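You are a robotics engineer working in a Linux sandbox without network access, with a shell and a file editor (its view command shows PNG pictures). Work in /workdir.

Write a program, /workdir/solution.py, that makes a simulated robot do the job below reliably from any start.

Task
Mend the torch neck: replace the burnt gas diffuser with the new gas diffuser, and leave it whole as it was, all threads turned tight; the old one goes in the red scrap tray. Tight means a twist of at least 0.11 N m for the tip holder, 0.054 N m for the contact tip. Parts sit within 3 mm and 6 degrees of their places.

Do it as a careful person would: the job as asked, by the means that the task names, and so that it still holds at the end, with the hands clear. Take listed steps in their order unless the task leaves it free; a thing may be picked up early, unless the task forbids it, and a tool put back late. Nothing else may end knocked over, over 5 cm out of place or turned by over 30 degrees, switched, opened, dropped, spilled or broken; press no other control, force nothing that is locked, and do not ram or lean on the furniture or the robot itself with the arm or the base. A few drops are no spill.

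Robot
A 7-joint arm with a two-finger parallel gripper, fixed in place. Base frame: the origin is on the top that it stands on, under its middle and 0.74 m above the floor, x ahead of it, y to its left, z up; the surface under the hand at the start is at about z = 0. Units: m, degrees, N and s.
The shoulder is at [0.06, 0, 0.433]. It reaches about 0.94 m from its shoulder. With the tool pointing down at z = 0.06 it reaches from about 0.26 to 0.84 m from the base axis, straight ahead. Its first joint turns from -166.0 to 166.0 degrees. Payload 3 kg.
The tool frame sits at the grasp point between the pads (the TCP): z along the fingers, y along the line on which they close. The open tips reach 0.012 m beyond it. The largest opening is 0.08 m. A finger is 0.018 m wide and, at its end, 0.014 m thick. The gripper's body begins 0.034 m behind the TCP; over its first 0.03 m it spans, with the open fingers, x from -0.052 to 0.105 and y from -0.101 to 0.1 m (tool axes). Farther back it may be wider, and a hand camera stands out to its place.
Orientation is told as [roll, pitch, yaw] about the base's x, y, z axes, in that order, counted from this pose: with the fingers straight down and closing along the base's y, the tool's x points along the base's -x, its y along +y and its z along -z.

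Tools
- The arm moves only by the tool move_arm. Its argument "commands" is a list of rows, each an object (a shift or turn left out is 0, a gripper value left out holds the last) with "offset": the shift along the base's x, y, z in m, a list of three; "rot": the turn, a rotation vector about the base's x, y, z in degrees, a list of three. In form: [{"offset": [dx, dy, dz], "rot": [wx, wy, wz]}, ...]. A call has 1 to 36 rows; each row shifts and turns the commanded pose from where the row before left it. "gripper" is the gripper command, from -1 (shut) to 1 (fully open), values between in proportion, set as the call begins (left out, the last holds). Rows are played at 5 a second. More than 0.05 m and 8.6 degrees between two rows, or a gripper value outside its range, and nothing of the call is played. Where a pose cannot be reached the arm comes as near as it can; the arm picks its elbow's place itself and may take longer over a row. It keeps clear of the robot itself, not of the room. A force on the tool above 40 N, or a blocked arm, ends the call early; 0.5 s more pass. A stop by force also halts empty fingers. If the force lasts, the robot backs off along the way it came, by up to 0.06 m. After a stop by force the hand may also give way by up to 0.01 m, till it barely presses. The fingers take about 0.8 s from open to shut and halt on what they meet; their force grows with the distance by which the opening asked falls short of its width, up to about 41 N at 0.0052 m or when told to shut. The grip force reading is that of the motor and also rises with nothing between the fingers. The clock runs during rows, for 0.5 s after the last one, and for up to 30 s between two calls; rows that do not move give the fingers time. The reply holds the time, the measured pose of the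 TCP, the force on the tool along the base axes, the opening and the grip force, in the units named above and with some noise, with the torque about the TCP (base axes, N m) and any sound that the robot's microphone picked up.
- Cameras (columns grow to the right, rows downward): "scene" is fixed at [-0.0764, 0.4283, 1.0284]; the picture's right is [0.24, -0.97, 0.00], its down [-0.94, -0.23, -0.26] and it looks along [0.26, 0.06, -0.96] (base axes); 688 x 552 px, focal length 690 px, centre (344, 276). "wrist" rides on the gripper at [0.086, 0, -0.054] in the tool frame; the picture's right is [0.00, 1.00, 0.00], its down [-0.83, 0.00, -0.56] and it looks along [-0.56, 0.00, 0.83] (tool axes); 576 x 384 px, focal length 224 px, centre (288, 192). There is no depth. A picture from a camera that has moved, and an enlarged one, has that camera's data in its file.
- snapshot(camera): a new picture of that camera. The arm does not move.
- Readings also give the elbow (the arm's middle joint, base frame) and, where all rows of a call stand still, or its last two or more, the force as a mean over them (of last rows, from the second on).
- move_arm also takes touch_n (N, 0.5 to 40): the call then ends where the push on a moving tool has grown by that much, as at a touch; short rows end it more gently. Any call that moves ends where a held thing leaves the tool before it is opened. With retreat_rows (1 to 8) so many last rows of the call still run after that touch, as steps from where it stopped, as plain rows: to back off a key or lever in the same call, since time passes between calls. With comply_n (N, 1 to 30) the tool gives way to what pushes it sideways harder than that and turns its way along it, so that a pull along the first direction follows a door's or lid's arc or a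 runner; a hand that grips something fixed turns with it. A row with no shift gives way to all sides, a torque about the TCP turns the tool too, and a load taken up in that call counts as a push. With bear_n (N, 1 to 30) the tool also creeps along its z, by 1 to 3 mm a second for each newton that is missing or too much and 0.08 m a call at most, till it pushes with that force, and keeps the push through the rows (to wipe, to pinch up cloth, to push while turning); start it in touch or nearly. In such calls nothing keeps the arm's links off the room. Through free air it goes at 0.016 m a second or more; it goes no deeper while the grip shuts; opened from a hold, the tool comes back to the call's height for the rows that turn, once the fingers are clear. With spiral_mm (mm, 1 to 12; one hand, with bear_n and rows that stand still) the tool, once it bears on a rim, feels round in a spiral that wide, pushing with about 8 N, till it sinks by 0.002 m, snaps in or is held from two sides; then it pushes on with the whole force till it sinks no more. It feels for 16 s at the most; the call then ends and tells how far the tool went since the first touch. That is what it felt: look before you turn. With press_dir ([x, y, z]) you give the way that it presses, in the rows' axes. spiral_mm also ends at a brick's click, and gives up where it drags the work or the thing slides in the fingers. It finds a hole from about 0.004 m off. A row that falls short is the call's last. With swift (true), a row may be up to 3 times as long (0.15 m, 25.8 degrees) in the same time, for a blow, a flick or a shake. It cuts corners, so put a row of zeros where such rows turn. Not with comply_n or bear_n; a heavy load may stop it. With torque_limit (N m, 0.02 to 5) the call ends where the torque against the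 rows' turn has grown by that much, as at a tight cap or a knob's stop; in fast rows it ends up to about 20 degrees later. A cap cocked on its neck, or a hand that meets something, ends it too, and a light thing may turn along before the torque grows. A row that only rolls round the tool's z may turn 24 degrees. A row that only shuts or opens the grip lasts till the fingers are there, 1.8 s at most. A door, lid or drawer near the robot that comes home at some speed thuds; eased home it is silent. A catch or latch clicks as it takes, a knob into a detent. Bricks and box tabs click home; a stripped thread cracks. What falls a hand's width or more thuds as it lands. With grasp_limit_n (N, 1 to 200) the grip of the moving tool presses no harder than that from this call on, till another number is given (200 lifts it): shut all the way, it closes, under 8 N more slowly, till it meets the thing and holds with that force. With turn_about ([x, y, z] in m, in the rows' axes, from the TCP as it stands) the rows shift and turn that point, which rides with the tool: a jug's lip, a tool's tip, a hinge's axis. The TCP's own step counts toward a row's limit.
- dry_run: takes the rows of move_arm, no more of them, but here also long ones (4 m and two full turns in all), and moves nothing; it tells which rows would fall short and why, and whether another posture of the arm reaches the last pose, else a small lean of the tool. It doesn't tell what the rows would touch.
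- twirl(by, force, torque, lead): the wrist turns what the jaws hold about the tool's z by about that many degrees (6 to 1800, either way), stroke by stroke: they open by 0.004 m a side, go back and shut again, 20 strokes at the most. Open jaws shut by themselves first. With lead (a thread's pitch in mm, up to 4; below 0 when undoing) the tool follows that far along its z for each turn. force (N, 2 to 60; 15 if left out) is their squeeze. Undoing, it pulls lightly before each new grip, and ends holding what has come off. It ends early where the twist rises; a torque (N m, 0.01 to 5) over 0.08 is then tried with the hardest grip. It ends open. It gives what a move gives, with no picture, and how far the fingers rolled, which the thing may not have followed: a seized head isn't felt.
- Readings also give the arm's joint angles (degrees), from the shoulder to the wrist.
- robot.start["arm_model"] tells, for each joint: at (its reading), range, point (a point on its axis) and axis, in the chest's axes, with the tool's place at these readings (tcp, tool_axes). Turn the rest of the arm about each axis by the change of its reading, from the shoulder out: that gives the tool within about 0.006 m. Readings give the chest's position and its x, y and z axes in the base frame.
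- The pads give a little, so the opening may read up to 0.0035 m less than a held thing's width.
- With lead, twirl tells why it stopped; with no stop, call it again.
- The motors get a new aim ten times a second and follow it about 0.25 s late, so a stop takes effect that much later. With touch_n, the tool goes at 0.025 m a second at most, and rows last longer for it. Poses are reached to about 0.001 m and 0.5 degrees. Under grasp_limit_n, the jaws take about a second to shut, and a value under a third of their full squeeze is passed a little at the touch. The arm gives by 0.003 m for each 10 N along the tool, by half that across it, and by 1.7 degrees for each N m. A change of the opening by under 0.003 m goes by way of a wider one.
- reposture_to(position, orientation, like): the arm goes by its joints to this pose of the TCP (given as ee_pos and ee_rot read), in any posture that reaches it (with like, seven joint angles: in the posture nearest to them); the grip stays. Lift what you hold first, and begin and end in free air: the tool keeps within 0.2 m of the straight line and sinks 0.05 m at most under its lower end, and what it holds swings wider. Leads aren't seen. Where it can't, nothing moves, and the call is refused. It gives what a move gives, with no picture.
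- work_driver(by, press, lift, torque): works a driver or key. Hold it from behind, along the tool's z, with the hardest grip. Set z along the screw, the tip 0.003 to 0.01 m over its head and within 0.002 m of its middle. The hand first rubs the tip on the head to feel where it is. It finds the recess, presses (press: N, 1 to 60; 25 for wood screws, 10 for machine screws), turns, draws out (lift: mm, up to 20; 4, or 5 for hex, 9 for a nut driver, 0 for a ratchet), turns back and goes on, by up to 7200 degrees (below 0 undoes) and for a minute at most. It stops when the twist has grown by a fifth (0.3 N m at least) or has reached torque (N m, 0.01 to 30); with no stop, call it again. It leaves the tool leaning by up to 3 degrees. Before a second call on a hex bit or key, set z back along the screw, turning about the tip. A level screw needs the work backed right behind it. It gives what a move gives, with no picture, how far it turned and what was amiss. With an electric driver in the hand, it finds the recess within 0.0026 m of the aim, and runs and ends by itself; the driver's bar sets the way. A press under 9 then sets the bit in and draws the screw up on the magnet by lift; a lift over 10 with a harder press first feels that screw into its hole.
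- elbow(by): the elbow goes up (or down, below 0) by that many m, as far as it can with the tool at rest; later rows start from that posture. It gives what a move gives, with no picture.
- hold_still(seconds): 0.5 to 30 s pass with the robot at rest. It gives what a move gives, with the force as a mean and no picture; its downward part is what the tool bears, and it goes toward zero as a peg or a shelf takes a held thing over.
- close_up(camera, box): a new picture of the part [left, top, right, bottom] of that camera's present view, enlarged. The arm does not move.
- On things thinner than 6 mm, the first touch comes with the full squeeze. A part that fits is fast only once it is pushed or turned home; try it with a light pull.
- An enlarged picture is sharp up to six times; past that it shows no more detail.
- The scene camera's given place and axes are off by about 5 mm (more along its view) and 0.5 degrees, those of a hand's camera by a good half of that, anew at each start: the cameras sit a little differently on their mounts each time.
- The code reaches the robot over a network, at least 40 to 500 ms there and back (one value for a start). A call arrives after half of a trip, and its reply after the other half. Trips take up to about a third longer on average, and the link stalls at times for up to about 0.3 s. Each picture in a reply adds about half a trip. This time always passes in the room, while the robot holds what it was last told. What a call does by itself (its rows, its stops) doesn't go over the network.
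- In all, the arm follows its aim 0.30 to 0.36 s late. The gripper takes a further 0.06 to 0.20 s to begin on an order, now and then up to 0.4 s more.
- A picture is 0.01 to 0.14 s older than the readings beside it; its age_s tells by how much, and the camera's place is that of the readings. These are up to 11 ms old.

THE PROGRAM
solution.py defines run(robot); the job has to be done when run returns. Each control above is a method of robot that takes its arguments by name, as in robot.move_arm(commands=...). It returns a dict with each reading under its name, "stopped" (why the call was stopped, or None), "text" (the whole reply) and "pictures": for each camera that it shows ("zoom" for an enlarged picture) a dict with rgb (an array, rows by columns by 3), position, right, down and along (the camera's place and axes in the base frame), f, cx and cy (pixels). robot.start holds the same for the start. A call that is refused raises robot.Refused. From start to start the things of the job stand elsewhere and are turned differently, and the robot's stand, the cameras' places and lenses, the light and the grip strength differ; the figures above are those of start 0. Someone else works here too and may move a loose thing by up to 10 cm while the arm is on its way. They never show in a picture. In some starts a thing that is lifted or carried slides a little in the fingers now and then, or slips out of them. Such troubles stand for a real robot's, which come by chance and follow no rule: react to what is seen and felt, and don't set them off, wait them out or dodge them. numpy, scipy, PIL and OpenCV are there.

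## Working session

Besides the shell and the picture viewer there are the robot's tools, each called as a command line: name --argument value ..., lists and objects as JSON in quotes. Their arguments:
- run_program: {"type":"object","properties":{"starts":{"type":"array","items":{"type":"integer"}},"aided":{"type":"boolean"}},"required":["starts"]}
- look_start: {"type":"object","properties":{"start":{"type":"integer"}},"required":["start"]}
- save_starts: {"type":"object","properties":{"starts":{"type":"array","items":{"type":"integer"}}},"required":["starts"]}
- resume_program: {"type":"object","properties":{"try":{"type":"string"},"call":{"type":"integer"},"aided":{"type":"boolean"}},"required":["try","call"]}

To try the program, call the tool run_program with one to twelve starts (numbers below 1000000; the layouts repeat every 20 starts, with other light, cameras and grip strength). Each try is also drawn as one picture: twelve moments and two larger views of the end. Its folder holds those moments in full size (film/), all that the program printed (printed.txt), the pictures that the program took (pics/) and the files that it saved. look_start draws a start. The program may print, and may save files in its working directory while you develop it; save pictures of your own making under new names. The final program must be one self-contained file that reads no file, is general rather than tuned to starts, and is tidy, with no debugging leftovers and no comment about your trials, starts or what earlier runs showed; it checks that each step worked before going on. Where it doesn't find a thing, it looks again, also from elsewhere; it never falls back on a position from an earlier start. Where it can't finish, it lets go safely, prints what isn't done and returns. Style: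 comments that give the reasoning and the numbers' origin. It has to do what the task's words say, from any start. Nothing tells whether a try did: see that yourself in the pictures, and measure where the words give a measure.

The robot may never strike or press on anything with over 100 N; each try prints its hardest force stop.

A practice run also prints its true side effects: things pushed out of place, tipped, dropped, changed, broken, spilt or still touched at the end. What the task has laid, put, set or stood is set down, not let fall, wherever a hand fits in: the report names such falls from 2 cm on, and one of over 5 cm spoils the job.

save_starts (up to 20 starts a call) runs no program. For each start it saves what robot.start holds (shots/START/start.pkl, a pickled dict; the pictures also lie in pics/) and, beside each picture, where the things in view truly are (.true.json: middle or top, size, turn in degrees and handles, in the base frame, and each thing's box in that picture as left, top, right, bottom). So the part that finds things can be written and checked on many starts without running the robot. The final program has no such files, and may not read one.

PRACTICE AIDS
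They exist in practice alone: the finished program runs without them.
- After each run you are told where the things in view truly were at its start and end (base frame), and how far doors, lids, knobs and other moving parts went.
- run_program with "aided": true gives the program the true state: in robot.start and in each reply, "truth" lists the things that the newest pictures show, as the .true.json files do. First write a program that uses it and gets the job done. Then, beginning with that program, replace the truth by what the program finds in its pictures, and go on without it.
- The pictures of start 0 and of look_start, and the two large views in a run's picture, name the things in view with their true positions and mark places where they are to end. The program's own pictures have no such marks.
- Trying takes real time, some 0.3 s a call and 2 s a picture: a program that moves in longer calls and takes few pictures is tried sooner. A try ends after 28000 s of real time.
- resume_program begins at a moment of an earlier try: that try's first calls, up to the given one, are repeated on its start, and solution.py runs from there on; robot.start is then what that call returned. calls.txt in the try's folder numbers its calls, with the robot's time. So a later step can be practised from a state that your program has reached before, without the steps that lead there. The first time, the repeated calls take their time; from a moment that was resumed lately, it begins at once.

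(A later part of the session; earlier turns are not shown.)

```bash
cd /workdir; cat work/src/f_job.py
```

```text
# ---------------------------------------------------------------- the job

# The holder's thread: 1.25 mm a turn, four turns deep. A stroke is whole sixths of a turn, to meet the flats again.
PITCH, THREAD_DEPTH, STROKE = 0.00125, 0.005, 240.0
# Twice the six strokes that it takes.
MOST_STROKES = 12
# Room between jaw and part when open.
JAW_PLAY = 0.006
# The cost of a grip that is not upright; a palm that is 0.005 m from something costs as much.
AWKWARD = 20
# The contact tip's width, and the TCP's height over the holder's foot at which the pads meet only the tip.
TIP_WIDTH, TIP_GRIP = 0.0115, 0.042


def upright_lean(hold):
    """The tool's lean at which the held part is upright."""
    return float(np.degrees(np.arctan2(hold.axis[0], -hold.axis[2])))


class Mender(Workplace):
    """Handles the parts. While one is in the hand, it is held, and hold tells how."""

    holder_tight = False

    # ---- gripping and letting go

    def open_for(self, width):
        self.arm.open(width + 2 * JAW_PLAY)

    def grip(self, part):
        """Shuts the jaws on the part. The pads' give and the holder's corners make the width vary by 0.0025 m;
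        a lying part may be caught where it is thinner."""
        arm = self.arm
        arm.shut()
        part.known = False
        if not (part.width - 0.003 if part.axis[2] > 0.5 else 0.007) < arm.width < part.width + 0.003:
            raise Trouble(f'the jaws did not get the {part.name}')
        # The jaws centre and square the part between them; along them it stays where it was seen.
        keep = np.array([1, 0, 1])
        self.held, self.hold = part, Hold((part.foot - arm.p) @ arm.axes * keep, unit(part.axis @ arm.axes * keep))
        arm.holding = True

    def release(self):
        arm, part = self.arm, self.held
        part.rests(arm.p + arm.axes @ self.hold.foot, arm.axes @ self.hold.axis)
        self.held = self.hold = None
        self.open_for(part.width)

    def check_hold(self):
        """Looks at the held part. A slide of under 0.006 m is taken up by feeling for the touch; after a longer
        one, or a swing that the part would not right by itself, the way has to be planned anew."""
        arm, part, before = self.arm, self.held, self.hold
        picture = Picture(self.robot.snapshot(camera='wrist')['pictures']['wrist'], arm.axes @ self.camera_error)
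        seen = part.fit_held(picture, arm.p, arm.axes, before)
        hold = Hold((seen.foot - arm.p) @ arm.axes * [1, 0, 1], seen.axis @ arm.axes)
        slide = abs(hold.foot @ hold.axis - before.foot @ before.axis)
        swing = abs(upright_lean(hold) - upright_lean(before))
        if seen.score > GOOD_MATCH and (slide > 0.006 or swing > part.steady + 3):
            self.hold = hold
            raise Trouble(f'the {part.name} has slid in the fingers')

    def holding_pose(self, foot, yaw):
        """The downward pose that puts the held part's foot there."""
        pose = Pose(foot, yaw)
        return pose.moved(-pose.axes @ self.hold.foot)

    def held_foot(self):
        return self.arm.p + self.arm.axes @ self.hold.foot

    def crowding(self, part, pose, solids):
        """A cost for what hand and fingers lack of a comfortable clearance, in degrees of lean that it is worth;
        None if they would touch or the arm could not lift from there."""
        if overreach(pose) or overreach(pose.moved(LIFT * UP)):
            return None
        hand = hand_gap(pose, solids)
        fingers = min(finger_gap(pose, part.width + play, solids) for play in (0, 2 * JAW_PLAY))
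        if hand < 0.003 or fingers < 0.0005:
            return None
        return 3000 * (max(0.012 - hand, 0) + 2 * max(0.005 - fingers, 0))

    # ---- taking parts from the bench

    def grasps(self, part, yaws, leans):
        """Options for gripping at these yaws and leans (pitch, roll), the fingertips 0.0015 m over the floor at
        the least. A lying part is best gripped with a lean towards its top end, so that the opposite lean stands
        it up; failing that it is gripped anyhow, to be laid down in the open."""
        solids, options, standing = self.solids(part), [], part.axis[2] > 0.5
        point = part.foot + (part.grip if standing else part.lying_grip) * part.axis
        floor, fingers = self.floor(part.middle(part)), finger_points(part.width + 2 * JAW_PLAY)
        for yaw, (pitch, roll), aside in product(yaws, leans, (0, -0.003, 0.003) if standing else (0,)):
            pose = Pose(point + aside * heading(yaw), yaw, pitch, roll)
            pose = pose.at_height(max(point[2], floor + 0.0015 - (fingers @ pose.axes[2]).min()))
            cost = self.crowding(part, pose, solids)
            if cost is None:
                continue
            if standing:
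                cost += AWKWARD * bool(pitch or roll) + abs(pitch) / 2 + abs(roll)
            else:
                lean = self.standing_lean(part, Hold((part.foot - pose.p) @ pose.axes, part.axis @ pose.axes))
                cost += 100 + abs(pitch) if lean is None else abs(lean) / 2
            options.append((cost + self.turning_cost(yaw) + 1000 * abs(aside), pose))
        return options

    def all_grasps(self, part):
        """A standing part may be gripped from all round, with a lean if it is far off or hemmed in. A short one
        tips square to the jaws as they shut, so they may be rolled a little too."""
        if part.axis[2] < 0.5:
            yaws = yaws_like(bearing(part.axis), part.foot, 180)
            return self.grasps(part, yaws, [(pitch, 0) for pitch in range(-20, 46, 5)])
        leans = [(pitch, 0) for pitch in (0, 10, -10, 20, -20, 30, 40)]
        leans += [(0, roll) for roll in (10, -10, 15, -15) if part.short]
        return self.grasps(part, yaws_like(self.arm.aim.yaw, part.foot, 10), leans)

    def hindrance(self, part, grasps):
        """The tallest other part under the palm (0.1 m to each side), if that leaves only awkward grips or none."""
        others = [other for other in self.parts if other is not part and self.on_bench(other)
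                  and np.linalg.norm((other.middle(other) - part.middle(part))[:2]) < 0.1 + other.radius]
        if all(cost > AWKWARD for cost, _ in grasps):
            return max(others, key=lambda other: other.middle(other)[2], default=None)
        return None

    def take_from_bench(self, part, grasps):
        """Looks at the part from just above, since it may have been moved meanwhile, and grips it if it is there."""
        arm, foot, axis = self.arm, part.foot, part.axis
        back = VIEW_GAP + max(part.height - part.grip, 0) * axis[2]
        self.open_for(part.width)
        pose = self.approach(grasps, lambda pose: pose.backed(back))
        self.look_closely(part)
        if part.short and part.axis @ axis < 0:
            # Ring and diffuser look the same from both ends.
            part.foot, part.axis = part.foot + part.height * part.axis, -part.axis
        if not part.known or part.axis @ axis < 0.9 or np.linalg.norm(part.foot - foot) > 0.015:
            raise Trouble(f'the {part.name} is not where it was')
        turn = 0.0 if axis[2] > 0.5 else wrap(bearing(part.axis) - bearing(axis))
        poses = cheapest(self.grasps(part, [pose.yaw + turn], [(pose.pitch, pose.roll)]))
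        if not poses:
            raise Trouble(f'the {part.name} needs another grip')
        arm.go(poses[0].backed(back - 0.01))
        if arm.go(poses[0], step=0.004, rest=1, touch_n=5) and np.linalg.norm(arm.p - poses[0].p) > 0.003:
            raise Trouble(f'the fingers met something beside the {part.name}')
        self.grip(part)
        arm.shift(LIFT, step=0.02)

    # ---- setting parts down

    def standing_lean(self, part, hold):
        """The lean nearest to upright at which hand and camera clear the bench, if the part then stays up."""
        for tilt in range(0, part.steady + 1, 5):
            pitch = upright_lean(hold) - tilt * np.sign(upright_lean(hold))
            heights = Pose(None, 0.0, pitch).axes[2]
            if (HAND @ heights).min() - (part.points(hold) @ heights).min() > 0.005 and abs(pitch) < 80:
                return pitch
        return None

    def settings(self, place, pitches, cost):
        """Options for setting the held part down with its middle over that place; the first pitch is the best."""
        part, solids, options = self.held, self.solids(), []
        lowest = np.vstack([self.load, finger_points(part.width)])
        for yaw, pitch in product(yaws_like(self.arm.aim.yaw, place, 20), pitches):
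            pose = Pose(self.under(place), yaw, pitch)
            pose = pose.moved(-at_height(pose.axes @ part.middle(self.hold), (lowest @ pose.axes[2]).min()))
            crowding = self.crowding(part, pose.moved(0.001 * UP), solids)
            if crowding is not None:
                options.append((cost + crowding + self.turning_cost(yaw) + abs(pitch - pitches[0]) / 2, pose))
        return options

    def lower(self, pose):
        """Feels down at 0.01 m/s, which overshoots a touch by about 10 N, lets go, and looks at the part."""
        arm, part = self.arm, self.held
        touched = arm.go(pose.moved(-0.012 * UP), step=0.002, touch_n=3)
        if not touched or arm.p[2] - pose.p[2] > 0.012:
            raise Trouble(f'the {part.name} did not touch down where it should')
        self.release()
        arm.go(arm.aim.at_height(part.points(part)[:, 2].max() + VIEW_GAP), step=0.02, rest=1)
        self.look_closely(part)

    def parking_places(self):
        """Bare bench near the torch and in easy reach, best first: 0.05 m from everything for the fingers, 0.12 m
        from anything tall for the palm, and 0.15 m from wherever the palm has to come down later."""
        places = patch(self.torch, 0.4, 0.02)
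        places = np.column_stack([places, np.zeros(len(places))])
        around = places[:, None] + np.array([0.05 * heading(angle) for angle in range(0, 360, 45)])
        bare = np.max([picture.at(picture.colours['bench'], around) for picture, _ in self.overviews], axis=0)
        span = np.linalg.norm((places - SHOULDER)[:, :2], axis=1)
        places = places[(bare.min(axis=1) > 0.5) & (span > 0.36) & (span < 0.66)]
        solids = self.solids() + PEDESTAL
        room = [solid.distance(places + 0.003 * UP) - 0.05 for solid in solids]
        room += [solid.distance(places + 0.05 * UP) - 0.12 for solid in solids if solid.high[2] > 0.04]
        room += [np.linalg.norm(places[:, :2] - other[:2], axis=1) - 0.15
                 for other in [self.places[TRAY]] + [part.foot for part in self.parts if part.known]]
        cost = np.linalg.norm(places - self.torch, axis=1) - 5 * np.minimum(np.min(room, axis=0), 0)
        return places[np.argsort(cost)]

    def park(self):
        """Stands the held part on the bench; if the grip does not allow that, lays it down, top end to the robot."""
        pitch, options = self.standing_lean(self.held, self.hold), []
        for rank, place in enumerate(self.parking_places()[:60:12]):
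            if pitch is not None:
                options += self.settings(place, [pitch], 3 * rank)
            else:
                lying = upright_lean(self.hold) - 90 * np.sign(upright_lean(self.hold))
                options += [(cost + 30 * (pose.axes @ self.hold.axis) @ unit(place), pose)
                            for cost, pose in self.settings(place, [lying], 3 * rank)]
        pose = self.approach(options, lambda pose: pose.moved(LIFT * UP))
        self.check_hold()
        self.lower(pose)

    def find_tray(self):
        """Looks for the tray from where the hand is, and else from above; under the hand, half of it is hidden."""
        last = self.places[TRAY]
        for picture, _ in chain([(self.snap(), None)], self.overviews_round(at_height(last, 0.0))):
            pose, score = TRAY.find([picture], last, 0.2)
            if score > 0.2:
                return pose
        raise Failure('the scrap tray is not to be seen')

    def tray_settings(self):
        """Options for setting the held part down in the tray: in its middle, or off it or leaning if that is far."""
        tray, options = self.places[TRAY], []
        lean = upright_lean(self.hold) if abs(upright_lean(self.hold)) < 45 else self.arm.aim.pitch
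        for offset in box((0, -0.03, 0.03), (0, -0.015, 0.015), (0,)):
            options += self.settings(placed(offset, tray, tray[2]), lean + np.array([0, 12, -12, 24]),
                                     200 * np.linalg.norm(offset))
        return options

    def scrap(self):
        """Sets the held part down in the tray, after a look from 0.11 m at where the tray is now."""
        self.approach(self.tray_settings(), lambda pose: pose.moved(0.11 * UP))
        self.places[TRAY] = self.find_tray()
        self.lower(self.approach(self.tray_settings(), lambda pose: pose.moved(LIFT * UP)))

    # ---- work on the torch

    def clear_height(self):
        """The height of what is on the torch."""
        return max([STEM_TOP] + [part.foot[2] + part.height for part in self.parts if self.on_torch(part)])

    def first_yaw(self, yaw):
        """The lowest yaw over the torch that is whole sixths of a turn from this one."""
        return yaws_like(yaw, self.torch, 60)[0]

    def regrip(self, yaw):
        """Opens, rolls to that yaw and grips the holder again."""
        arm, holder = self.arm, self.holder
        self.release()
        holder.rests(at_height(self.torch, holder.foot[2]))
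        pose = Pose(holder.foot + holder.grip * UP, arm.aim.yaw)
        arm.play([pose] + line(pose, pose._replace(yaw=yaw), turn=24))
        self.grip(holder)

    def screw(self, degrees, pace, press=0.0, **options):
        """Turns the holder about the torch's axis by pace degrees a row, following its thread; tells whether a
        twist stopped it. After a jolt, the next stroke carries on."""
        arm, foot = self.arm, at_height(self.torch, self.held_foot()[2] - press)
        turns = np.linspace(0, degrees, int(np.ceil(abs(degrees) / pace)) + 1)
        poses = [self.holding_pose(foot + turn / 360 * PITCH * UP, arm.aim.yaw + turn) for turn in turns]
        try:
            return arm.play(poses, **options)
        except Jolt:
            return False

    def unscrew(self):
        """Undoes stroke by stroke, until the holder follows a lift of 0.003 m (about 10 N while it is still fast)."""
        arm = self.arm
        first = self.first_yaw(arm.aim.yaw)
        for _ in range(MOST_STROKES):
            self.screw(first + STROKE - arm.aim.yaw, 24)
            height = self.held_foot()[2]
            if height > self.holder.seat + THREAD_DEPTH - 0.001:
                arm.shift(0.003, rest=1)
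                if self.held_foot()[2] - height > 0.0018:
                    return
                arm.shift(-0.003)
            self.regrip(first)
        raise Trouble('the tip holder does not come off')

    def take_from_torch(self, part):
        arm = self.arm
        # The holder has two flats square to a yaw of 30 degrees from the torch's plate.
        yaws = [self.first_yaw(self.places[TORCH][2] + 30)] if part is self.holder else \
            yaws_like(arm.aim.yaw, self.torch, 30)
        self.open_for(part.width)
        pose = self.approach([(self.turning_cost(yaw), Pose(part.foot + part.grip * UP, yaw)) for yaw in yaws],
                             lambda pose: pose.at_height(self.clear_height() + FINGER_REACH + CLEARANCE))
        if arm.go(pose, step=0.005, rest=1, touch_n=8):
            part.known = False
            raise Trouble(f'the fingers met something over the {part.name}')
        self.grip(part)
        if part is self.holder:
            self.unscrew()
        arm.give_way()
        # Slowly at first: the nozzle's push fit lets go at about 10 N.
        arm.shift(0.012, step=0.002)
        arm.shift(self.clear_height() + LIFT - self.held_foot()[2], step=0.01)

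    def thread_on(self, depth, yaws, push=0):
        """Lowers the held part over the stem until its foot is at that height; a push fit gets its push. Where the
        part meets a rim on the way, it feels round for the opening. The lowest rim is 0.006 m over the seat, so a
        part that goes no deeper and is under 0.0045 m short has only slid in the fingers."""
        arm, part, clear = self.arm, self.held, self.clear_height() + LIFT
        pose = self.approach([(self.turning_cost(yaw), self.holding_pose(at_height(self.torch, depth), yaw))
                              for yaw in yaws], lambda pose: pose.moved((clear - depth) * UP))
        self.check_hold()
        for _ in range(4):
            if not arm.go(arm.aim.at_height(pose.p[2] - 0.01), step=0.002, touch_n=6):
                break
            if push and arm.p[2] - pose.p[2] < 0.012:
                arm.go(arm.aim.at_height(pose.p[2] - 0.01), step=0.001, touch_n=push)
            short = arm.p[2] - pose.p[2]
            if short < 0.0025 or 'snap' in arm.reply['text']:
                return
            arm.play([arm.aim] * 5, bear_n=8, spiral_mm=4)
            if np.linalg.norm((arm.p - pose.p)[:2]) > 0.005:
                break
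            if arm.p[2] - pose.p[2] > short - 0.001:
                if short < 0.0045:
                    return
                break
        arm.go(arm.aim.at_height(pose.p[2] + clear - depth), step=0.004)
        raise Trouble(f'the {part.name} does not go on')

    def leave_on_torch(self):
        part = self.held
        self.release()
        self.arm.go(self.arm.aim.at_height(self.clear_height() + FINGER_REACH + CLEARANCE), step=0.01)
        self.look_at_torch(part)

    def slip_on(self):
        """Puts the held part on its seat; the nozzle snaps home at about 10 N."""
        self.thread_on(self.held.seat, yaws_like(self.arm.aim.yaw, self.torch, 30), 16 * (self.held is self.nozzle))
        self.leave_on_torch()

    def screw_on(self):
        """Runs the holder in until it seats, and tightens it beyond the 0.11 N m asked for: the torque's noise is
        0.02 N m, and the pads slip at about 0.25 N m."""
        self.holder_tight = False
        highest = bearing(self.torch - SHOULDER) + YAW_RANGE[1]
        self.thread_on(self.holder.seat + THREAD_DEPTH, highest - np.array([10, 35, 60]))
        start = self.arm.aim.yaw
        for stroke in range(MOST_STROKES):
            # The thread takes under a press, and the seat is six strokes in. A stop comes 0.3 s late: slow down for it.
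            if stroke < 5:
                self.screw(-STROKE, 24, press=0.0015 * (stroke == 0))
            elif self.screw(-STROKE, 8, torque_limit=0.06):
                break
            self.regrip(start)
        else:
            raise Trouble('the tip holder does not seat')
        for limit in (0.13, 0.18):
            self.regrip(self.first_yaw(self.arm.aim.yaw) + 120)
            self.holder_tight |= self.screw(-50, 2, torque_limit=limit)
        self.leave_on_torch()

    def tighten_tip(self):
        """Turns the contact tip on until it holds against twice the 0.054 N m asked for; tells whether it did."""
        arm = self.arm
        self.open_for(TIP_WIDTH)
        point = at_height(self.torch, self.holder.seat + TIP_GRIP)
        pose = self.approach([(abs(turn - 90), Pose(point, bearing(self.torch) + turn)) for turn in (90, 45, 0)],
                             lambda pose: pose.moved(0.04 * UP))
        arm.go(pose, step=0.005, rest=1, touch_n=8)
        arm.shut()
        if abs(arm.width - TIP_WIDTH) > 0.0025:
            raise Trouble('the jaws did not get the contact tip')
        tight = arm.go(pose._replace(yaw=pose.yaw - 70), turn=2, torque_limit=0.11)
        self.open_for(TIP_WIDTH)
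        arm.shift(0.04, step=0.01)
        return tight

    # ---- the whole

    def off_torch(self, part):
        return not self.on_torch(part)

    def in_tray(self, part):
        return self.covers(TRAY, part.middle(part))

    def on_bench(self, part):
        return part.known and not self.on_torch(part) and not self.in_tray(part)

    def seated(self, part):
        """The pictures tell a height on the torch to 0.002 m; what is not home is 0.005 m or more too high."""
        return self.on_torch(part) and abs(part.foot[2] - part.seat) < 0.003

    def screwed_tight(self, part):
        return self.seated(part) and self.holder_tight

    def bring(self, part, put, arrived):
        """One round of taking a part from wherever it is and putting it; tells whether it was seen to have arrived."""
        if self.held:
            self.park()
        for other in (part, self.nozzle, self.holder, self.ring, self.new):
            if not other.known:
                self.search(other)
        if arrived(part):
            return True
        if self.on_torch(part):
            self.take_from_torch(part)
        else:
            grasps = self.all_grasps(part)
            other = self.hindrance(part, grasps)
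            self.take_from_bench(other or part, self.all_grasps(other) if other else grasps)
        # What is only in the way is parked, and so is a part for the torch that was not gripped upright.
        if self.held is part and (put == self.scrap or abs(upright_lean(self.hold)) < 3):
            put()
        else:
            self.park()
        return False

    def get_clear(self):
        """Backs off after a trouble, with the part unless it has left the fingers or is on the torch's stem."""
        arm, part = self.arm, self.held
        on_stem = part and self.over_torch(self.held_foot()) and self.held_foot()[2] < self.clear_height()
        if part and (on_stem or not arm.holding):
            self.release()
            part.known = False
            # A fallen part rolls for a while.
            self.robot.hold_still(seconds=3)
        elif not part:
            arm.open(arm.opening)
        if arm.p[2] < 0.25:
            arm.go(within_reach(arm.aim.moved(LIFT * UP) if self.held else arm.aim.backed(0.06)), step=0.01)

    def persist(self, step):
        """Repeats a step until it tells that it is done, getting clear after each trouble."""
        troubled = False
        for _ in range(15):
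            try:
                if troubled:
                    self.get_clear()
                troubled = False
                if step():
                    return
            except (Trouble, self.robot.Refused) as trouble:
                print(f'Trying again: {trouble}.')
                troubled = True
        raise Failure('it went wrong time and again')

    def withdraw(self):
        """Sets down what is still in the hand and takes the hand up, clear of everything."""
        if self.held:
            self.park()
        self.rise()
        return True

    def steps(self):
        def bringing(part, put, arrived):
            return partial(self.bring, part, put, arrived)

        return [('survey the bench', self.survey),
                ('find the new diffuser', partial(self.search, self.new)),
                ('take the nozzle off', bringing(self.nozzle, self.park, self.off_torch)),
                ('unscrew the tip holder', bringing(self.holder, self.park, self.off_torch)),
                ('take the spatter ring off', bringing(self.ring, self.park, self.off_torch)),
                ('scrap the burnt diffuser', bringing(self.burnt, self.scrap, self.in_tray)),
                ('put the new diffuser on', bringing(self.new, self.slip_on, self.seated)),
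                ('put the spatter ring on', bringing(self.ring, self.slip_on, self.seated)),
                ('screw the tip holder tight', bringing(self.holder, self.screw_on, self.screwed_tight)),
                ('tighten the contact tip', self.tighten_tip),
                ('push the nozzle on', bringing(self.nozzle, self.slip_on, self.seated))]

    def mend(self):
        """Does the steps in their order, and gives the names of those that are not done."""
        undone, steps = [], self.steps()
        for number, (name, step) in enumerate(steps):
            try:
                self.persist(step)
            except Failure as failure:
                print(f'Cannot {name}: {failure}.')
                # The torch can be mended without the burnt diffuser, once that is off; every other step is needed.
                if 'scrap' not in name or self.on_torch(self.burnt):
                    return undone + [name for name, _ in steps[number:]]
                undone.append(name)
        return undone


def run(robot):
    mender = Mender(robot)
    undone = mender.mend()
    try:
        mender.persist(mender.withdraw)
    except Failure:
        undone.append('take the hand clear')
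    print(f'Not done: {"; ".join(undone)}.' if undone else 'The torch is mended and the burnt diffuser is scrapped.')
```

```bash
cd /workdir; cat work/src/b_sight.py work/src/b_parts.py
```

```text
# ---------------------------------------------------------------- pictures

class Picture:
    """A picture with its camera. The offset corrects the camera's place; the hand's hulls mark what it hides."""

    def __init__(self, data, offset=0.0, hand=()):
        self.eye = np.array(data['position'], float) + offset
        self.basis = np.array([data['right'], data['down'], data['along']], float)
        self.focal = data['f']
        self.centre = np.array([data['cx'], data['cy']]) - 0.5
        # Logarithms turn light and colour cast into constants; the 6 keeps the grain of dark places down.
        self.log = np.log(np.asarray(data['rgb'], np.float32) + 6)
        self.size = np.array(self.log.shape[1::-1])
        self.visible = np.ones(self.log.shape[:2], np.float32)
        for points in hand:
            cv2.fillConvexPoly(self.visible, cv2.convexHull(self.pixels(points).round().astype(np.int32)), 0.0)
        self.edge_fields = {}

    def pixels(self, points):
        local = (points - self.eye) @ self.basis.T
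        return self.centre + self.focal * local[..., :2] / np.maximum(local[..., 2:], 0.005)

    def read(self, image, pixels):
        """The image's values at these pixels, 0 beyond its border."""
        flat = np.resize(pixels.astype(np.float32), (pixels.size // 2000 + 1, 1000, 2))
        values = cv2.remap(image, flat, None, cv2.INTER_LINEAR).reshape(-1, *image.shape[2:])
        return values[:pixels.size // 2].reshape(*pixels.shape[:-1], *image.shape[2:])

    def at(self, image, points):
        return self.read(image, self.pixels(points))

    @cached_property
    def colours(self):
        """Masks of the things' colours, told from the bench's own green so that light and cast drop out."""
        red, green, blue = cv2.split(cv2.GaussianBlur(self.log, (0, 0), 0.7))
        tints = np.dstack([red - green, blue - green, (red + green + blue) / 3])
        # A cast trades red for blue and leaves their sum, which is about -0.14 on the bench and 0 on grey things.
        greenish = (abs(tints[..., 0] + tints[..., 1] + 0.15) < 0.06) & (abs(tints[..., 0] - tints[..., 1]) < 0.35)
        red, blue, light = cv2.split(tints - (np.median(tints[greenish], axis=0) if greenish.any() else 0))
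        # Measured (red, blue): plate (-0.3, 0.14), rack (0.27, -0.28), tray (1.2, 0.05), paper (0.12, 0.02).
        # Each bound lies about halfway between such a colour and its neighbour's.
        masks = {'teal': (red < -0.13) & (blue > 0.06) & (blue < 0.3) & (blue < -0.75 * red),
                 'tan': (red > 0.15) & (red < 0.5) & (blue < -0.14),
                 'red': (red > 0.55) & (blue > -0.15),
                 'white': (abs(red - 0.13) < 0.1) & (abs(blue - 0.02) < 0.11) & (light > 0.2),
                 'bench': (abs(red) < 0.08) & (abs(blue) < 0.07) & (red + blue < 0.08) & (abs(light + 0.1) < 0.5)}
        # The rack's labels count as rack: they are up to 19 pixels long.
        filled = cv2.morphologyEx(masks['tan'].astype(np.uint8), cv2.MORPH_CLOSE, np.ones((19, 19)))
        masks['tan'] |= (filled > 0) & ~masks['bench']
        return {name: mask * self.visible for name, mask in masks.items()}

    def near(self, colour, pixels):
        """A mask of the places within so many pixels of that colour."""
        return cv2.dilate(self.colours[colour], np.ones((2 * int(pixels) + 1,) * 2))

    @cached_property
    def specks(self):
        """A mask of what is small and stands out from its surroundings by 15 % in some colour."""
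        grey = (self.log * 45).astype(np.uint8)
        odd = cv2.absdiff(grey, cv2.medianBlur(grey, 31)).max(axis=2) > 0.15 * 45
        return cv2.morphologyEx(odd * self.visible, cv2.MORPH_CLOSE, np.ones((9, 9)))

    def edges(self, blur):
        """The edges as vectors at twice their angle, so that dark-to-light and light-to-dark count alike.
        Their length nears 1 for steps of well over 8 % in brightness."""
        blur = round(max(blur, 0.6), 1)
        if blur not in self.edge_fields:
            down, right = np.gradient(cv2.GaussianBlur(self.log, (0, 0), blur), axis=(0, 1))
            field = np.dstack([(right ** 2 - down ** 2).mean(axis=2), (2 * right * down).mean(axis=2)])
            field *= 2 * np.pi * (blur ** 2 + 0.5)
            step = np.sqrt(np.linalg.norm(field, axis=2)) + 1e-6
            self.edge_fields[blur] = field * (self.visible / (step * (step + 0.08)))[..., None]
        return self.edge_fields[blur]


def climb(score, seeds, steps, rounds=9):
    """The best-scoring pose near the seeds: the best are tried a step to each side, ever fewer of them and with
    ever smaller steps. The score also gets the step's share of the first, to blur by."""
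    around = np.array(list(product((0, -1, 1), repeat=len(steps)))) * np.array(steps)
    poses = np.asarray(seeds, float)
    for share in 0.65 ** np.arange(rounds + 1):
        values = np.concatenate([score(poses[i:i + 3000], share) for i in range(0, len(poses), 3000)])
        best = poses[np.argsort(-values)[:4 + int(60 * share ** 2)]]
        poses = np.unique((best[:, None] + around * share).reshape(-1, len(steps)), axis=0)
    return best[0], float(values.max())


def patch(middle, reach, step):
    """Level places (x, y) that fill a circle."""
    line = np.arange(-(reach // step), reach // step + 1) * step
    places = np.stack(np.meshgrid(line, line), axis=-1).reshape(-1, 2)
    return places[np.linalg.norm(places, axis=1) <= reach] + middle[:2]


def with_yaws(places, step):
    yaws = np.arange(0, 360, step)
    return np.column_stack([np.repeat(places, len(yaws), axis=0), np.tile(yaws, len(places))])


# ---------------------------------------------------------------- the things on the bench

STEM_TOP = 0.136


def rim(xs, ys, z, out):
    """Points along a level rectangle's sides, that much outside of it."""
    (x0, x1), (y0, y1) = xs, ys
    return np.vstack([grid(xs, (y, y), (z, z), (x1 - x0) / 12) for y in (y0 - out, y1 + out)] +
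                     [grid((x, x), ys, (z, z), (y1 - y0) / 8) for x in (x0 - out, x1 + out)])


def sloped(points):
    """Lays level points onto the leaflet's face, which rises 0.26 m over 0.147 m."""
    return np.column_stack([points[:, 0], np.outer(points[:, 1], unit(np.array([0.147, 0.26])))])


class Fixture:
    """A thing known by a coloured rectangular face; all sizes are measured in the pictures."""

    def __init__(self, colour, xs, ys, heights, bodies, lay=lambda points: points, marks=None):
        self.colour, self.bodies, self.marks = colour, bodies, marks
        self.half_sizes = np.ptp([xs, ys], axis=1) / 2
        self.step = min(np.ptp(ys) / 6, 0.03)
        self.inside, self.outside = (
            lay(np.vstack([rim(xs, ys, z, side * self.step * 0.5 ** i) for z in heights for i in range(4)]))
            for side in (-1, 1))
        self.middle = self.inside.mean(axis=0)

    def score(self, pictures, poses, share):
        """For the share of the outline where the colour ends; against, where it goes on or bench lies inside."""
        def world(points):
            level = (points[:, 0] + 1j * points[:, 1]) * np.exp(1j * np.radians(poses[:, 2:]))
            return np.dstack([level.real + poses[:, :1], level.imag + poses[:, 1:2], 0 * level.real + points[:, 2]])

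        inside, outside = world(self.inside), world(self.outside)
        total = 0.0
        for picture in pictures:
            own, pale, bench = (picture.colours[name] for name in (self.colour, 'white', 'bench'))
            within = picture.at(np.dstack([own, bench]), inside)
            beyond = picture.at(picture.visible - np.maximum(1.5 * own, pale), outside)
            outline = (within[..., 0] * beyond).mean(axis=1)
            if self.marks:
                colour, points = self.marks
                outline *= 0.2 + 0.8 * picture.at(picture.near(colour, 2 + 12 * share), world(points)).mean(axis=1)
            total += outline - within[..., 1].mean(axis=1) / 4
        return total

    def refine(self, pictures, seeds):
        return climb(partial(self.score, pictures), seeds, [self.step, self.step, 6.0], 10)

    def find(self, pictures, middle, reach):
        """Place and yaw of the best match within reach, and its score: up to about 1 for each picture."""
        places = patch(middle, reach, self.step)
        points = np.column_stack([places, np.full(len(places), self.middle[2])])
        seen = sum(picture.at(picture.near(self.colour, 15), points) for picture in pictures)
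        seeds = with_yaws(places[seen > 0.5], 10)
        if not len(seeds):
            return None, 0.0
        shift = complex(*self.middle[:2]) * np.exp(1j * np.radians(seeds[:, 2]))
        return self.refine(pictures, seeds - np.column_stack([shift.real, shift.imag, 0 * shift.real]))

    def solids(self, pose):
        return [Solid(placed(body, pose, pose[2])) for body in self.bodies]


# The torch's frame has its origin under the upright stem and x towards the clamp, whose top is white. Its bodies
# are plate, clamp, neck (level, then rising), collar, seat and stem, and the wall, along which it is screwed down.
TORCH = Fixture('teal', (-0.0405, 0.1375), (-0.044, 0.044), [0.006],
                [box((-0.0405, 0.1375), (-0.044, 0.044), (0, 0.008)),
                 box((0.054, 0.092), (-0.027, 0.027), (0, 0.048)),
                 box((0.092, 0.147), (-0.018, 0.018), (0, 0.046)),
                 box((0.01, 0.054), (-0.01, 0.01), (0.017, 0.042)),
                 np.vstack([box((0.002, 0.03), (-0.01, 0.01), (0.03,)), box((-0.012, 0.012), (-0.01, 0.01), (0.066,))]),
                 box((-0.013, 0.013), (-0.013, 0.013), (0.066, 0.084)),
                 box((-0.009, 0.009), (-0.009, 0.009), (0.084, 0.1)),
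                 box((-0.005, 0.005), (-0.005, 0.005), (0.1, STEM_TOP)),
                 box((-1.0, 1.0), (-0.6, -0.465), (0, 1.2))],
                marks=('white', grid((0.058, 0.083), (-0.02, 0.02), (0.055, 0.055))))
RACK = Fixture('tan', (-0.145, 0.145), (-0.035, 0.035), [0.014], [box((-0.145, 0.145), (-0.035, 0.035), (0, 0.014))])
TRAY = Fixture('red', (-0.065, 0.065), (-0.048, 0.048), [0.0, 0.03],
               [box((x, x + 0.005), (-0.048, 0.048), (0, 0.03)) for x in (-0.065, 0.06)] +
               [box((-0.065, 0.065), (y, y + 0.005), (0, 0.03)) for y in (-0.048, 0.043)])
# Floor and wall are as pale as the leaflet, but lack its teal drawings.
LEAFLET = Fixture('white', (-0.21, 0.21), (0.0, 0.3), [0.0],
                  [np.vstack([box((-0.21, 0.21), (0, 0.193), (0,)), box((-0.21, 0.21), (0.14, 0.153), (0.265,))])],
                  sloped, ('teal', sloped(np.vstack([box((0.12, 0.155, 0.19), (0.052, 0.085), (0,)),
                                                     [(0.065, 0.042, 0), (-0.127, 0.188, 0)]]))))


# ---------------------------------------------------------------- the torch's parts

Sighting = namedtuple('Sighting', 'score foot axis')
# A held part's foot and axis, in tool axes.
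Hold = namedtuple('Hold', 'foot axis')


def best_of(sightings):
    return max(sightings, key=lambda seen: seen.score, default=Sighting(0.0, None, UP))


def level(height):
    """A floor of one height."""
    return lambda places: np.full(len(places), height)


class Part:
    """A turned part. Its profile is a list of (radius, height over its foot), as measured in enlarged pictures;
    seat is its foot's height on the torch, grip the TCP's height over its foot, width what the jaws then read.
    Lying, it is gripped lying_grip from its foot; set down with up to steady degrees of tilt, it rights itself.
    Foot and axis tell where it rests or, while that is not known, where it was last."""

    def __init__(self, name, profile, bores, seat, grip, width, lying_grip, steady):
        self.name, self.seat, self.grip, self.width = name, seat, grip, width
        self.lying_grip, self.steady = lying_grip, steady
        self.radius, self.height = np.max(profile, axis=0)
        self.short = self.height < 0.03
        self.known, self.foot, self.axis = False, None, UP
        # Samples along the sides: radius, height, slope, length, left or right.
        flanks = []
        for (r0, z0), (r1, z1) in zip(profile, profile[1:]):
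            count = int(np.ceil((z1 - z0) / 0.004))
            flanks += [(r0 + (r1 - r0) * share, z0 + (z1 - z0) * share, (r1 - r0) / (z1 - z0), (z1 - z0) / count, side)
                       for share in (np.arange(count) + 0.5) / count for side in (-1, 1)]
        self.flanks = np.array(flanks).T
        # Samples round the end faces: radius, height, angle, the way the face looks, whether it is a bore.
        circles = [(*profile[0], -1, 0), (*profile[-1], 1, 0), (bores[0], 0, -1, 1), (bores[1], self.height, 1, 1)]
        self.circles = np.array([(r, z, angle, facing, bore) for r, z, facing, bore in circles if r
                                 for angle in np.linspace(-np.pi, np.pi, 20, endpoint=False) + np.pi / 20]).T

    def rests(self, foot, axis=UP):
        self.known, self.foot, self.axis = True, foot, axis

    def middle(self, pose):
        """The part's middle for anything that has a foot and an axis: itself, a sighting or a hold."""
        return pose.foot + self.height / 2 * pose.axis

    def points(self, pose):
        """Points on a cylinder round the part."""
        across = unit(np.cross(pose.axis, (0.6, 0.8, 0.01)))
        circle = [np.cos(a) * across + np.sin(a) * np.cross(pose.axis, across) for a in np.arange(8) * np.pi / 4]
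        return np.array([pose.foot + z * pose.axis + self.radius * out for out in circle
                         for z in np.linspace(0, self.height, 2 + int(self.height / 0.015))])

    def outline(self, feet, axes, eye):
        """For each pose, the part's edges as seen from the eye: short strokes (middles, vectors), none if hidden."""
        high = ((eye - feet) * axes).sum(axis=1, keepdims=True)
        aside = eye - feet - high * axes
        far = np.linalg.norm(aside, axis=1, keepdims=True) + 1e-9
        frame = np.stack([aside / far, np.cross(axes, aside / far), axes], axis=1)
        # A side shows as an edge where its tangent plane passes through the eye.
        r, z, slope, length, side = self.flanks
        cos = (r + slope * (high - z)) / far
        sin = side * np.sqrt(np.clip(1 - cos ** 2, 0, 1))
        middles = [np.dstack([r * cos, r * sin, z + 0 * cos])]
        strokes = [np.dstack([slope * cos, slope * sin, 1 + 0 * cos]) * (length * (abs(cos) < 1))[..., None]]
        r, z, angle, facing, bore = self.circles
        cos, sin = np.cos(angle), np.sin(angle)
        shown = (facing * (high - z) > 0.2 * far) | ((bore == 0) & (cos * far > r))
        middles.append(np.column_stack([r * cos, r * sin, z]) + 0 * far[..., None])
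        strokes.append(np.column_stack([-sin, cos, 0 * r]) * (r * np.pi / 10 * shown)[..., None])
        return feet[:, None] + np.hstack(middles) @ frame, np.hstack(strokes) @ frame

    def match(self, picture, feet, axes, blur):
        """How well the picture's edges run along the outline: about 0 on average, 0.5 to 0.8 on the part."""
        middles, strokes = self.outline(feet, axes + 0 * feet, picture.eye)
        pixels = picture.pixels(middles)
        strokes = (picture.pixels(middles + strokes) - pixels) @ np.array([1, 1j])
        length = abs(strokes) + 1e-9
        edges = picture.read(picture.edges(blur), pixels) @ np.array([1, 1j])
        return -(edges.conj() * strokes ** 2 / length).real.sum(axis=1) / length.sum(axis=1)

    def fit(self, picture, posed, seeds, steps):
        """The best match near the seeds; posed turns an array of them into feet and axes. The picture is blurred by
        0.0012 m at first, so that no edge falls between two seeds, and by 0.00025 m in the end."""
        scale = picture.focal / np.linalg.norm(posed(seeds[:1])[0] + self.height / 2 * UP - picture.eye)

        def score(poses, share):
            return self.match(picture, *posed(poses), scale * max(0.0012 * share, 0.00025))

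        best, value = climb(score, seeds, steps)
        (foot,), (axis,) = posed(best[None])
        return Sighting(value, foot, axis)

    def resting(self, floor, poses):
        """Feet and axes for poses on the floor: (x, y) stands, (x, y, yaw) lies with its middle there."""
        places = np.column_stack([poses[:, :2], floor(poses[:, :2])])
        if poses.shape[1] == 2:
            return places, UP + 0 * places
        axes = np.column_stack([np.cos(np.radians(poses[:, 2])), np.sin(np.radians(poses[:, 2])), 0 * poses[:, 2]])
        return places + self.radius * UP - axes * self.height / 2, axes

    def fit_resting(self, picture, middle, reach, floor, lying=False):
        """The best match within reach of that place, standing or lying on the floor (a height for each place)."""
        seeds, steps = patch(middle, reach, 0.002), [0.002, 0.002]
        if lying:
            # In one step of turn, the part's ends move by under 0.005 m.
            turn = 180 / round(self.height / 0.003 + 6)
            seeds, steps = with_yaws(patch(middle, reach, 0.003), turn), [0.003, 0.003, turn]
        return self.fit(picture, partial(self.resting, floor), seeds, steps)

    def fit_leaning(self, picture, seen, floor):
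        """The best match near a lying sighting, with one end propped up. The middle rises along its line of sight,
        where the picture has shown it."""
        middle = self.middle(seen)
        ray = (picture.eye - middle) / (picture.eye - middle)[2]

        def posed(poses):
            axes = Rotation.from_euler('yz', poses[:, 2:], degrees=True).apply([1, 0, 0])
            half = self.height / 2 * axes
            middles = middle + poses[:, :2] @ np.eye(3)[:2]
            heights = floor(middles - np.sign(half[:, 2:]) * half) + self.radius + abs(half[:, 2])
            return middles + np.outer(heights - middle[2], ray) - half, axes

        shifts = (-0.004, 0, 0.004)
        seeds = box(shifts, shifts, range(-40, 41, 8), bearing(seen.axis) + np.arange(-15, 16, 5))
        return self.fit(picture, posed, seeds, [0.002, 0.002, 4, 3])

    def fit_freely(self, picture, foot):
        """The best upright match near a fair guess, with the distance from the camera free too: the size tells it."""
        ray = unit(foot + self.height * UP - picture.eye)
        across = unit(np.cross(ray, picture.basis[1]))
        ways = np.array([across, np.cross(ray, across), ray])
        return self.fit(picture, lambda shifts: (foot + shifts @ ways, UP + 0 * shifts), np.zeros((1, 3)),
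                        [0.001, 0.001, 0.005])

    def fit_held(self, picture, tcp, frame, hold):
        """The best match in the jaws. They let the part slide along its axis, and a long one swing about their
        closing line; a little play along that line takes up the camera's error."""
        along = hold.foot @ hold.axis

        def posed(poses):
            axes = Rotation.from_euler('y', poses[:, 1:2], degrees=True).apply(hold.axis)
            feet = hold.foot - along * hold.axis + (along - poses[:, :1]) * axes + poses[:, 2:] * [0, 1, 0]
            return tcp + feet @ frame.T, axes @ frame.T

        slides = np.arange(-0.002, along + self.height + FINGER_REACH, 0.002)
        seeds = box(slides, (0,) if self.short else range(-40, 41, 4), (0,))
        return self.fit(picture, posed, seeds, [0.0015, 0 if self.short else 3, 0.0006])

    def suspects(self, picture, places, floor, lying):
        """Of these places, those that look most like the part in a wide picture, each 0.02 m from the others."""
        tops = np.column_stack([places, floor(places) + (self.radius if lying else self.height)])
        poses = places[picture.at(picture.specks, tops) > 0.5]
        if lying:
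            poses = with_yaws(poses, 20 if self.short else 10)
        scores = np.concatenate([[]] + [self.match(picture, *self.resting(floor, poses[first:first + 3000]), 0.8)
                                        for first in range(0, len(poses), 3000)])
        # A few pixels wide, a part still scores over 0.3.
        while scores.max(initial=0) > 0.3:
            place = poses[scores.argmax(), :2]
            yield at_height(place, floor(place[None])[0])
            scores[np.linalg.norm(poses[:, :2] - place, axis=1) < 0.02] = 0

    def brightness(self, picture, seen):
        """The grey level that a quarter of the part exceeds in the picture."""
        inner = 0.8 * self.points(seen) + 0.2 * self.middle(seen)
        return np.exp(np.percentile(picture.at(picture.log, inner).mean(axis=1), 75))


def torch_parts():
    """Nozzle, tip holder with its contact tip, spatter ring, burnt diffuser, new diffuser. The fingertips stay
    0.0015 m clear of what a short part stands on, and the palm 0.006 m clear of a long part's top. The steady tilt
    is about half of that at which the part would topple."""
    nozzle = [(0.0133, 0.0), (0.0133, 0.069), (0.0105, 0.097)]
    holder = [(0.0086, 0.0), (0.0086, 0.023), (0.0058, 0.026), (0.0058, 0.047), (0.003, 0.0532)]
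    ring = [(0.0095, 0.0), (0.0095, 0.0086), (0.0088, 0.0092)]
    diffuser = [(0.0094, 0.0), (0.0094, 0.0158)]
    return (Part('nozzle', nozzle, (0.0105, 0.0082), 0.084, 0.070, 0.0263, 0.068, 5),
            Part('tip holder', holder, (0.005, 0), 0.125, 0.026, 0.0168, 0.043, 10),
            Part('spatter ring', ring, (0.0072, 0.0072), 0.116, 0.0135, 0.018, 0.0045, 30),
            Part('burnt diffuser', diffuser, (0.007, 0.007), 0.1, 0.014, 0.018, 0.008, 25),
            Part('new diffuser', diffuser, (0.007, 0.007), 0.1, 0.014, 0.018, 0.008, 25))
```

```bash
cd /workdir; cat work/src/z_dev.py work/src/z_drops.py work/tr.sh work/sub.py; cat work/t_search.py work/t_cover.py; ls runs | tail -30
```

```text
import json, functools, time
np.set_printoptions(precision=4,suppress=True,linewidth=200)
LOG=[]; NAMES={'nozzle':'gas nozzle','tip holder':'tip holder','spatter ring':'spatter ring','burnt diffuser':'burnt gas diffuser','new diffuser':'new gas diffuser'}
HALF={'nozzle':.0485,'tip holder':.013,'spatter ring':.0045,'burnt diffuser':.008,'new diffuser':.008}
OUT=open('trace.txt','w'); DROPS=[]
def say(*a): print(*a,file=OUT,flush=True)
class Spy:
    def __init__(s,r): s._r=r; s.start=r.start; s.Refused=r.Refused; s.T={}; s.last=r.start; s.job=None; s.tag=''; s.n=0; s.inhand=None; s.carried={}; s.note(r.start)
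    def note(s,r):
        j=s.job
        for t in r.get('truth',[]):
            o=s.T.get(t['name']); k='centre' if 'centre' in t else 'top'
            if o and k in o and np.linalg.norm(np.subtract(o[k],t[k]))>.008 and np.linalg.norm(np.subtract(t[k],s.last['ee_pos']))>.06 and not (j and j.held and t['name'] in (NAMES[j.held.name],'contact tip')): say('   MOVED',t['name'],o[k],t[k],t.get('tilt'),s.last['time_s'])
            s.T[t['name']]=t
        if j and j.held and NAMES[j.held.name] in [t['name'] for t in r.get('truth',[])] and 'ee_pos' in r:
            t=s.T[NAMES[j.held.name]]; A=Rotation.from_euler('xyz',r['ee_rot'],degrees=True).as_matrix()@TOOL_DOWN
            d=((np.array(t['centre'])-r['ee_pos'])@A-j.hold.foot-j.hold.axis*HALF[j.held.name])*1000
            if (s.inhand is None and np.abs(d).max()>1.8) or (s.inhand is not None and np.abs(d-s.inhand).max()>1.8): say('     inhand' if s.inhand is None else '   SLID',j.held.name,d.round(1),'tilt',t['tilt'],'w',r['grip_width'],r['time_s']); s.inhand=d
            if s.inhand is None: s.inhand=d
        elif not (j and j.held): s.inhand=None
    def drop(s,k):
        j=s.job; rows=k['commands']
        if not (j.held and len(k)==1 and np.linalg.norm(np.sum([r['offset'] for r in rows],axis=0)[:2])>.06): return None
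        key=(j.held.name,s.tag.split(':')[0]); plan=[d for d in DROPS if d[:2]==key]
        if not plan: return None
        DROPS.remove(plan[0]); w=np.cumsum([np.linalg.norm(r['offset'][:2]) for r in rows]); i=int(np.argmax(w>=w[-1]*plan[0][2]))
        if i: s._r.move_arm(commands=rows[:i])
        s._r.move_arm(commands=rows[i:i+3],gripper=float((j.held.width+.012)/.04-1))
        r=dict(s._r.move_arm(commands=[{}],gripper=-1.0)); r['stopped']='the held thing left the tool'; say('   FORCED DROP',key,r['ee_pos'])
        return r
    def __getattr__(s,n):
        def f(**k):
            s.n+=1
            try: r=(s.drop(k) if n=='move_arm' and DROPS else None) or getattr(s._r,n)(**k)
            except s.Refused as e: say('  REFUSED',n,e); raise
            if 'ee_pos' in r: s.last=r
            s.note(r)
            if r['stopped'] or 'out of reach' in r['text'] or 'heard' in r or 'fall short' in r['text'] or 'spiral_mm' in k:
                say('    !',s.n,n,{a:b for a,b in k.items() if a not in('commands','like')},r.get('time_s'),r.get('ee_pos'),r.get('ee_rot'),'F',r.get('force'),'Tz',r.get('ft_torque',[0]*3)[2],'w',r.get('grip_width'),(r['stopped'] or '')[:70],r.get('heard',''),[l[:230] for l in r['text'].split('\n') if 'short' in l or 'spiral' in l])
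            if r.get('pictures'):
                j=s.job
                LOG.append(dict(tag=s.tag,kind=n,p=s.last['ee_pos'],rot=s.last['ee_rot'],w=s.last['grip_width'],err=j.camera_error.tolist(),places={f.colour:p.tolist() for f,p in j.places.items()},hold=j.hold and [x.tolist() for x in j.hold],parts={p.name:[p.foot.tolist(),p.axis.tolist()] for p in j.parts if p.known},truth=list(s.T.values()))); json.dump(LOG,open('log.json','w'))
            return r
        return f
def traced(cls,name,after=None,quiet=False):
    inner=getattr(cls,name)
    @functools.wraps(inner)
    def f(self,*a,**k):
        spy=self.robot; part=a[0] if a and isinstance(a[0],Part) else self.held; old=spy.tag
        spy.tag=name+(':'+part.name if part else '')
        if not quiet: say(f"[{spy.n} t={spy.last['time_s']} pic{len(LOG)}]",spy.tag)
        try: r=inner(self,*a,**k)
        except (Trouble,Failure) as e: say('   TROUBLE in',name,e,SC); SC.clear(); raise
        finally: spy.tag=old
        if after: after(self,part,r)
        return r
    setattr(cls,name,f)
def seen(self,part,r):
    t=self.robot.T.get(NAMES[part.name])
    e=None if not part.known or t is None else ((part.foot+part.axis*HALF[part.name]-t['centre'])*1000).round(1)
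    say('     seen',part.name,r,part.foot,'' if part.axis[2]>.99 else part.axis,'err',e,' '.join(SC),'' if t is None or (r and t['tilt']<3) else (t['centre'],t['tilt'])); SC.clear()
def laid(self,part,r):
    T=self.robot.T; SC.clear()
    say('     camera',self.camera_error*1000,self.places[TORCH],sorted(f.colour for f in self.places),T.get('gas nozzle',{}).get('centre'))
SC=[]
_fit=Part.fit_resting
def fit_(self,p,m,reach,floor,lying=False):
    r=_fit(self,p,m,reach,floor,lying); SC.append(('tw' if reach==.005 else 'L' if lying else 'S')+f'{r.score*100:.0f}'); return r
Part.fit_resting=fit_
_dbt=Workplace.doubts
def dbt_(self,part,p,seen):
    r=_dbt(self,part,p,seen); SC.append(f'b{part.brightness(p,seen):.0f}'+'?'*int(r)); return r
Workplace.doubts=dbt_
_held=Part.fit_held
def held_(self,p,tcp,A,hold):
    r=_held(self,p,tcp,A,hold); h=Hold((r.foot-tcp)@A,r.axis@A)
    say(f'     hold {r.score:.2f} slide {1000*(hold.foot@hold.axis-h.foot@h.axis):.1f} swing {upright_lean(h)-upright_lean(hold):.0f}'); return r
Part.fit_held=held_
_match=Part.match
def match_(self,p,f,a,blur):
    r=_match(self,p,f,a,blur)
    if blur==2.0 and len(f)>100: SC.append(f'{r.max():.2f}')
    return r
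Part.match=match_
for n in 'find_torch take_from_bench park scrap take_from_torch unscrew thread_on screw_on tighten_tip'.split(): traced(Mender,n)
traced(Mender,'check_hold',quiet=True); traced(Mender,'search',seen); traced(Mender,'look_closely',seen,True); traced(Mender,'look_at_torch',seen,True); traced(Mender,'calibrate',laid)
_grip=Mender.grip
def grip_(self,part):
    if part is not self.holder or part.foot[2]<.07: say('     grip',self.arm.reply['ee_pos'],self.arm.reply['ee_rot'])
    try: _grip(self,part)
    except Trouble: say('     width',self.arm.width); raise
Mender.grip=grip_
_init=Mender.__init__
def init_(self,robot): _init(self,robot); robot.job=self
Mender.__init__=init_
_run=run
def run(robot):
    if 'plan_drops' in globals(): DROPS.extend(plan_drops(robot))
    _run(Spy(robot))


def plan_drops(robot):
    P={0:[.3072,.3082],1:[.2758,.3528],2:[.4763,.0849],3:[.0582,.5182],4:[.4325,.22],5:[.1014,.4023],6:[.0394,.5178],7:[.3983,.2508],8:[-.2262,.3423],9:[.4283,-.2212],10:[.1897,.5065],11:[.1504,.4386],12:[.3416,.3428],13:[.3488,.4159],14:[.0892,.5258],15:[.3444,.2504],16:[.4313,.1018],17:[.2648,.3657],18:[.4796,.0733],19:[.3958,.1589]}
    n=min(P,key=lambda k:np.linalg.norm(np.subtract(P[k],robot.start['ee_pos'][:2])))
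    N,H,R,B,W='nozzle','tip holder','spatter ring','burnt diffuser','new diffuser'
    plans=[[(N,'park',.5),(W,'thread_on',.4)],[(H,'park',.4),(R,'thread_on',.5)],[(R,'park',.3),(N,'thread_on',.6)],[(B,'scrap',.5),(H,'thread_on',.6)],
           [(N,'park',.25),(B,'scrap',.2)],[(W,'thread_on',.7),(H,'park',.7)]]
    say('layout',n,plans[n%6]); return list(plans[n%6])
#!/bin/bash
# compact trace
sed -e 's/stopped in row \([0-9]*\): the force on the tool changed by as much as was ask/row \1 touch/' -e 's/stopped in row \([0-9]*\): the torque grew by the amount asked.*/row \1 twist/' -e "s/the force on the tool passed its limit at 40 N.*/FORCE40/" -e 's/ move_arm//' -e 's/None None None F None Tz 0 w None//' "$1/trace.txt" | cut -c1-230
def sub(p,*pairs):
    p='/workdir/work/src/'+p; s=open(p).read()
    for a,b in pairs:
        assert s.count(a)==1,(p,a,s.count(a))
        s=s.replace(a,b)
    open(p,'w').write(s)
import sys; sys.path.insert(0,'/workdir/work')
from lib import *
import time
exec(open('/workdir/work/src/e_look.py').read()+open('/workdir/work/src/f_job.py').read())
class FR:
    def __init__(s,n): s.start=pickle.load(open(f'/workdir/shots/{n}/start.pkl','rb'))
def job(n,e):
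    J=Mender(FR(n)); J.places={f:np.array(e['places'][f.colour]) for f in (TORCH,TRAY,RACK,LEAFLET) if f.colour in e['places']}
    for p in J.parts[:4]: p.rests(at_height(J.torch,p.seat))
    return J
if __name__=='__main__':
  for n in (1,2,3,4,5,6,9,10,11,12,14):
    for f,e,t in shots(f'025_start{n}','search:new diffuser',cam='wrist'):
        J=job(n,e); p=pic(f,e,np.array(e['err'])); c=np.array(t['new gas diffuser']['centre']); t0=time.time()
        L=list(J.likely_places(J.new,p,J.torch,.5))
        print(n,c,[round(1000*np.linalg.norm((q-c)[:2])) for q in L],round(time.time()-t0,1))
        J.new.rests(c-.008*UP); t0=time.time(); G=sorted(J.all_grasps(J.new),key=lambda o:o[0]); print('    ',len(G),[(round(c),round(g.yaw),g.pitch,g.roll) for c,g in G[:5]],round(time.time()-t0,1))
        break
import sys; sys.path.insert(0,'/workdir/work')
from t_search import *
n=int(sys.argv[1]); which=sys.argv[2]; lying=len(sys.argv)>3
e=[e for f,e,t in shots(f'030_start{n}')][20]
J=job(n,e); part=getattr(J,which); T=J.places[TORCH]
for p in J.parts[:4]:
    if p.seat>=part.seat and not (part is J.nozzle) or p is J.nozzle: p.known=False
rng=np.random.default_rng(0); t0=time.time()
def options(part):
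    st=part.axis[2]>.5; F=finger_points(part.width+2*JAW_PLAY); own=J.floor(part.middle(part)); O=[]
    if st: 
        yl=list(product(yaws_like(0,part.foot,10),[(p,0) for p in (0,10,-10,20,-20,30,-30,40,50)]+[(0,r) for r in (10,-10,15,-15) if part.short])); al=[part.grip]
    else:
        yl=list(product(yaws_like(bearing(part.axis),part.foot,180),[(p,0) for p in range(-30,51,10)])); al=[part.lying_grip]+list(np.arange(.012,part.height-.01,.012))
        if part.short: yl+=[(y,(p,0.001)) for y in yaws_like(bearing(part.axis)+90,part.foot,180) for p in range(-30,51,10)]
    for (yaw,(pitch,roll)),a,aside,fl in product(yl,al,(0,-.003,.003) if st or part.short else (0,),sorted({own,max(own,.008),max(own,.014)})):
        pt=part.foot+a*part.axis; pose=Pose(pt+aside*heading(yaw),yaw,pitch,roll)
        if fl>own and fl+.0015>(part.foot[2]+part.height-.005 if st else pt[2]+.003): continue
        pose=pose.at_height(max(pt[2],fl+.0015-(F@pose.axes[2]).min()))
        O.append((abs(pitch)+abs(roll)*2+1000*abs(aside)+3000*(fl-own)+(1000 if roll==.001 else 0)+(20 if a!=al[0] else 0),pose))
    return sorted(O,key=lambda o:o[0])
for v in np.arange(.06,-.011,-.01):
    row=''
    for u in np.arange(-.1,.17,.01):
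        c=J.under(placed(np.array([u,v,0]),T,T[2]))
        if lying:
            for _ in range(20):
                a=heading(rng.uniform(0,360)); part.rests(c+part.radius*UP-a*part.height/2,a)
                if gap(part.points(part)+.003*UP,J.solids(part))>0: break
        else: part.rests(c)
        S=J.solids(part); own=[Solid(part.points(part))]
        if gap(part.points(part)+(.003 if lying else .0005)*UP,S)<0: row+=' .'; continue
        for cst,pose in options(part):
            if finger_gap(pose,part.width+2*JAW_PLAY,S)>.0005 and J.crowding(part,pose,S) is not None and hand_gap(pose,own)>.002: row+=' '+('E' if cst>=1000 else str(abs(pose.pitch)//10)); break
        else: row+=' X'
    print('%5.2f'%v,row,flush=True)
print(which,lying,time.time()-t0)
025_start8
025_start9
026_start8
027_start8
028_start10
028_start11
028_start12
028_start15
028_start16
028_start17
028_start18
028_start19
028_start2
028_start3
028_start8
028_start9
029_start17
030_start0
030_start1
030_start14
030_start15
030_start16
030_start17
030_start2
030_start3
030_start4
030_start5
030_start6
030_start7
031_start2
```

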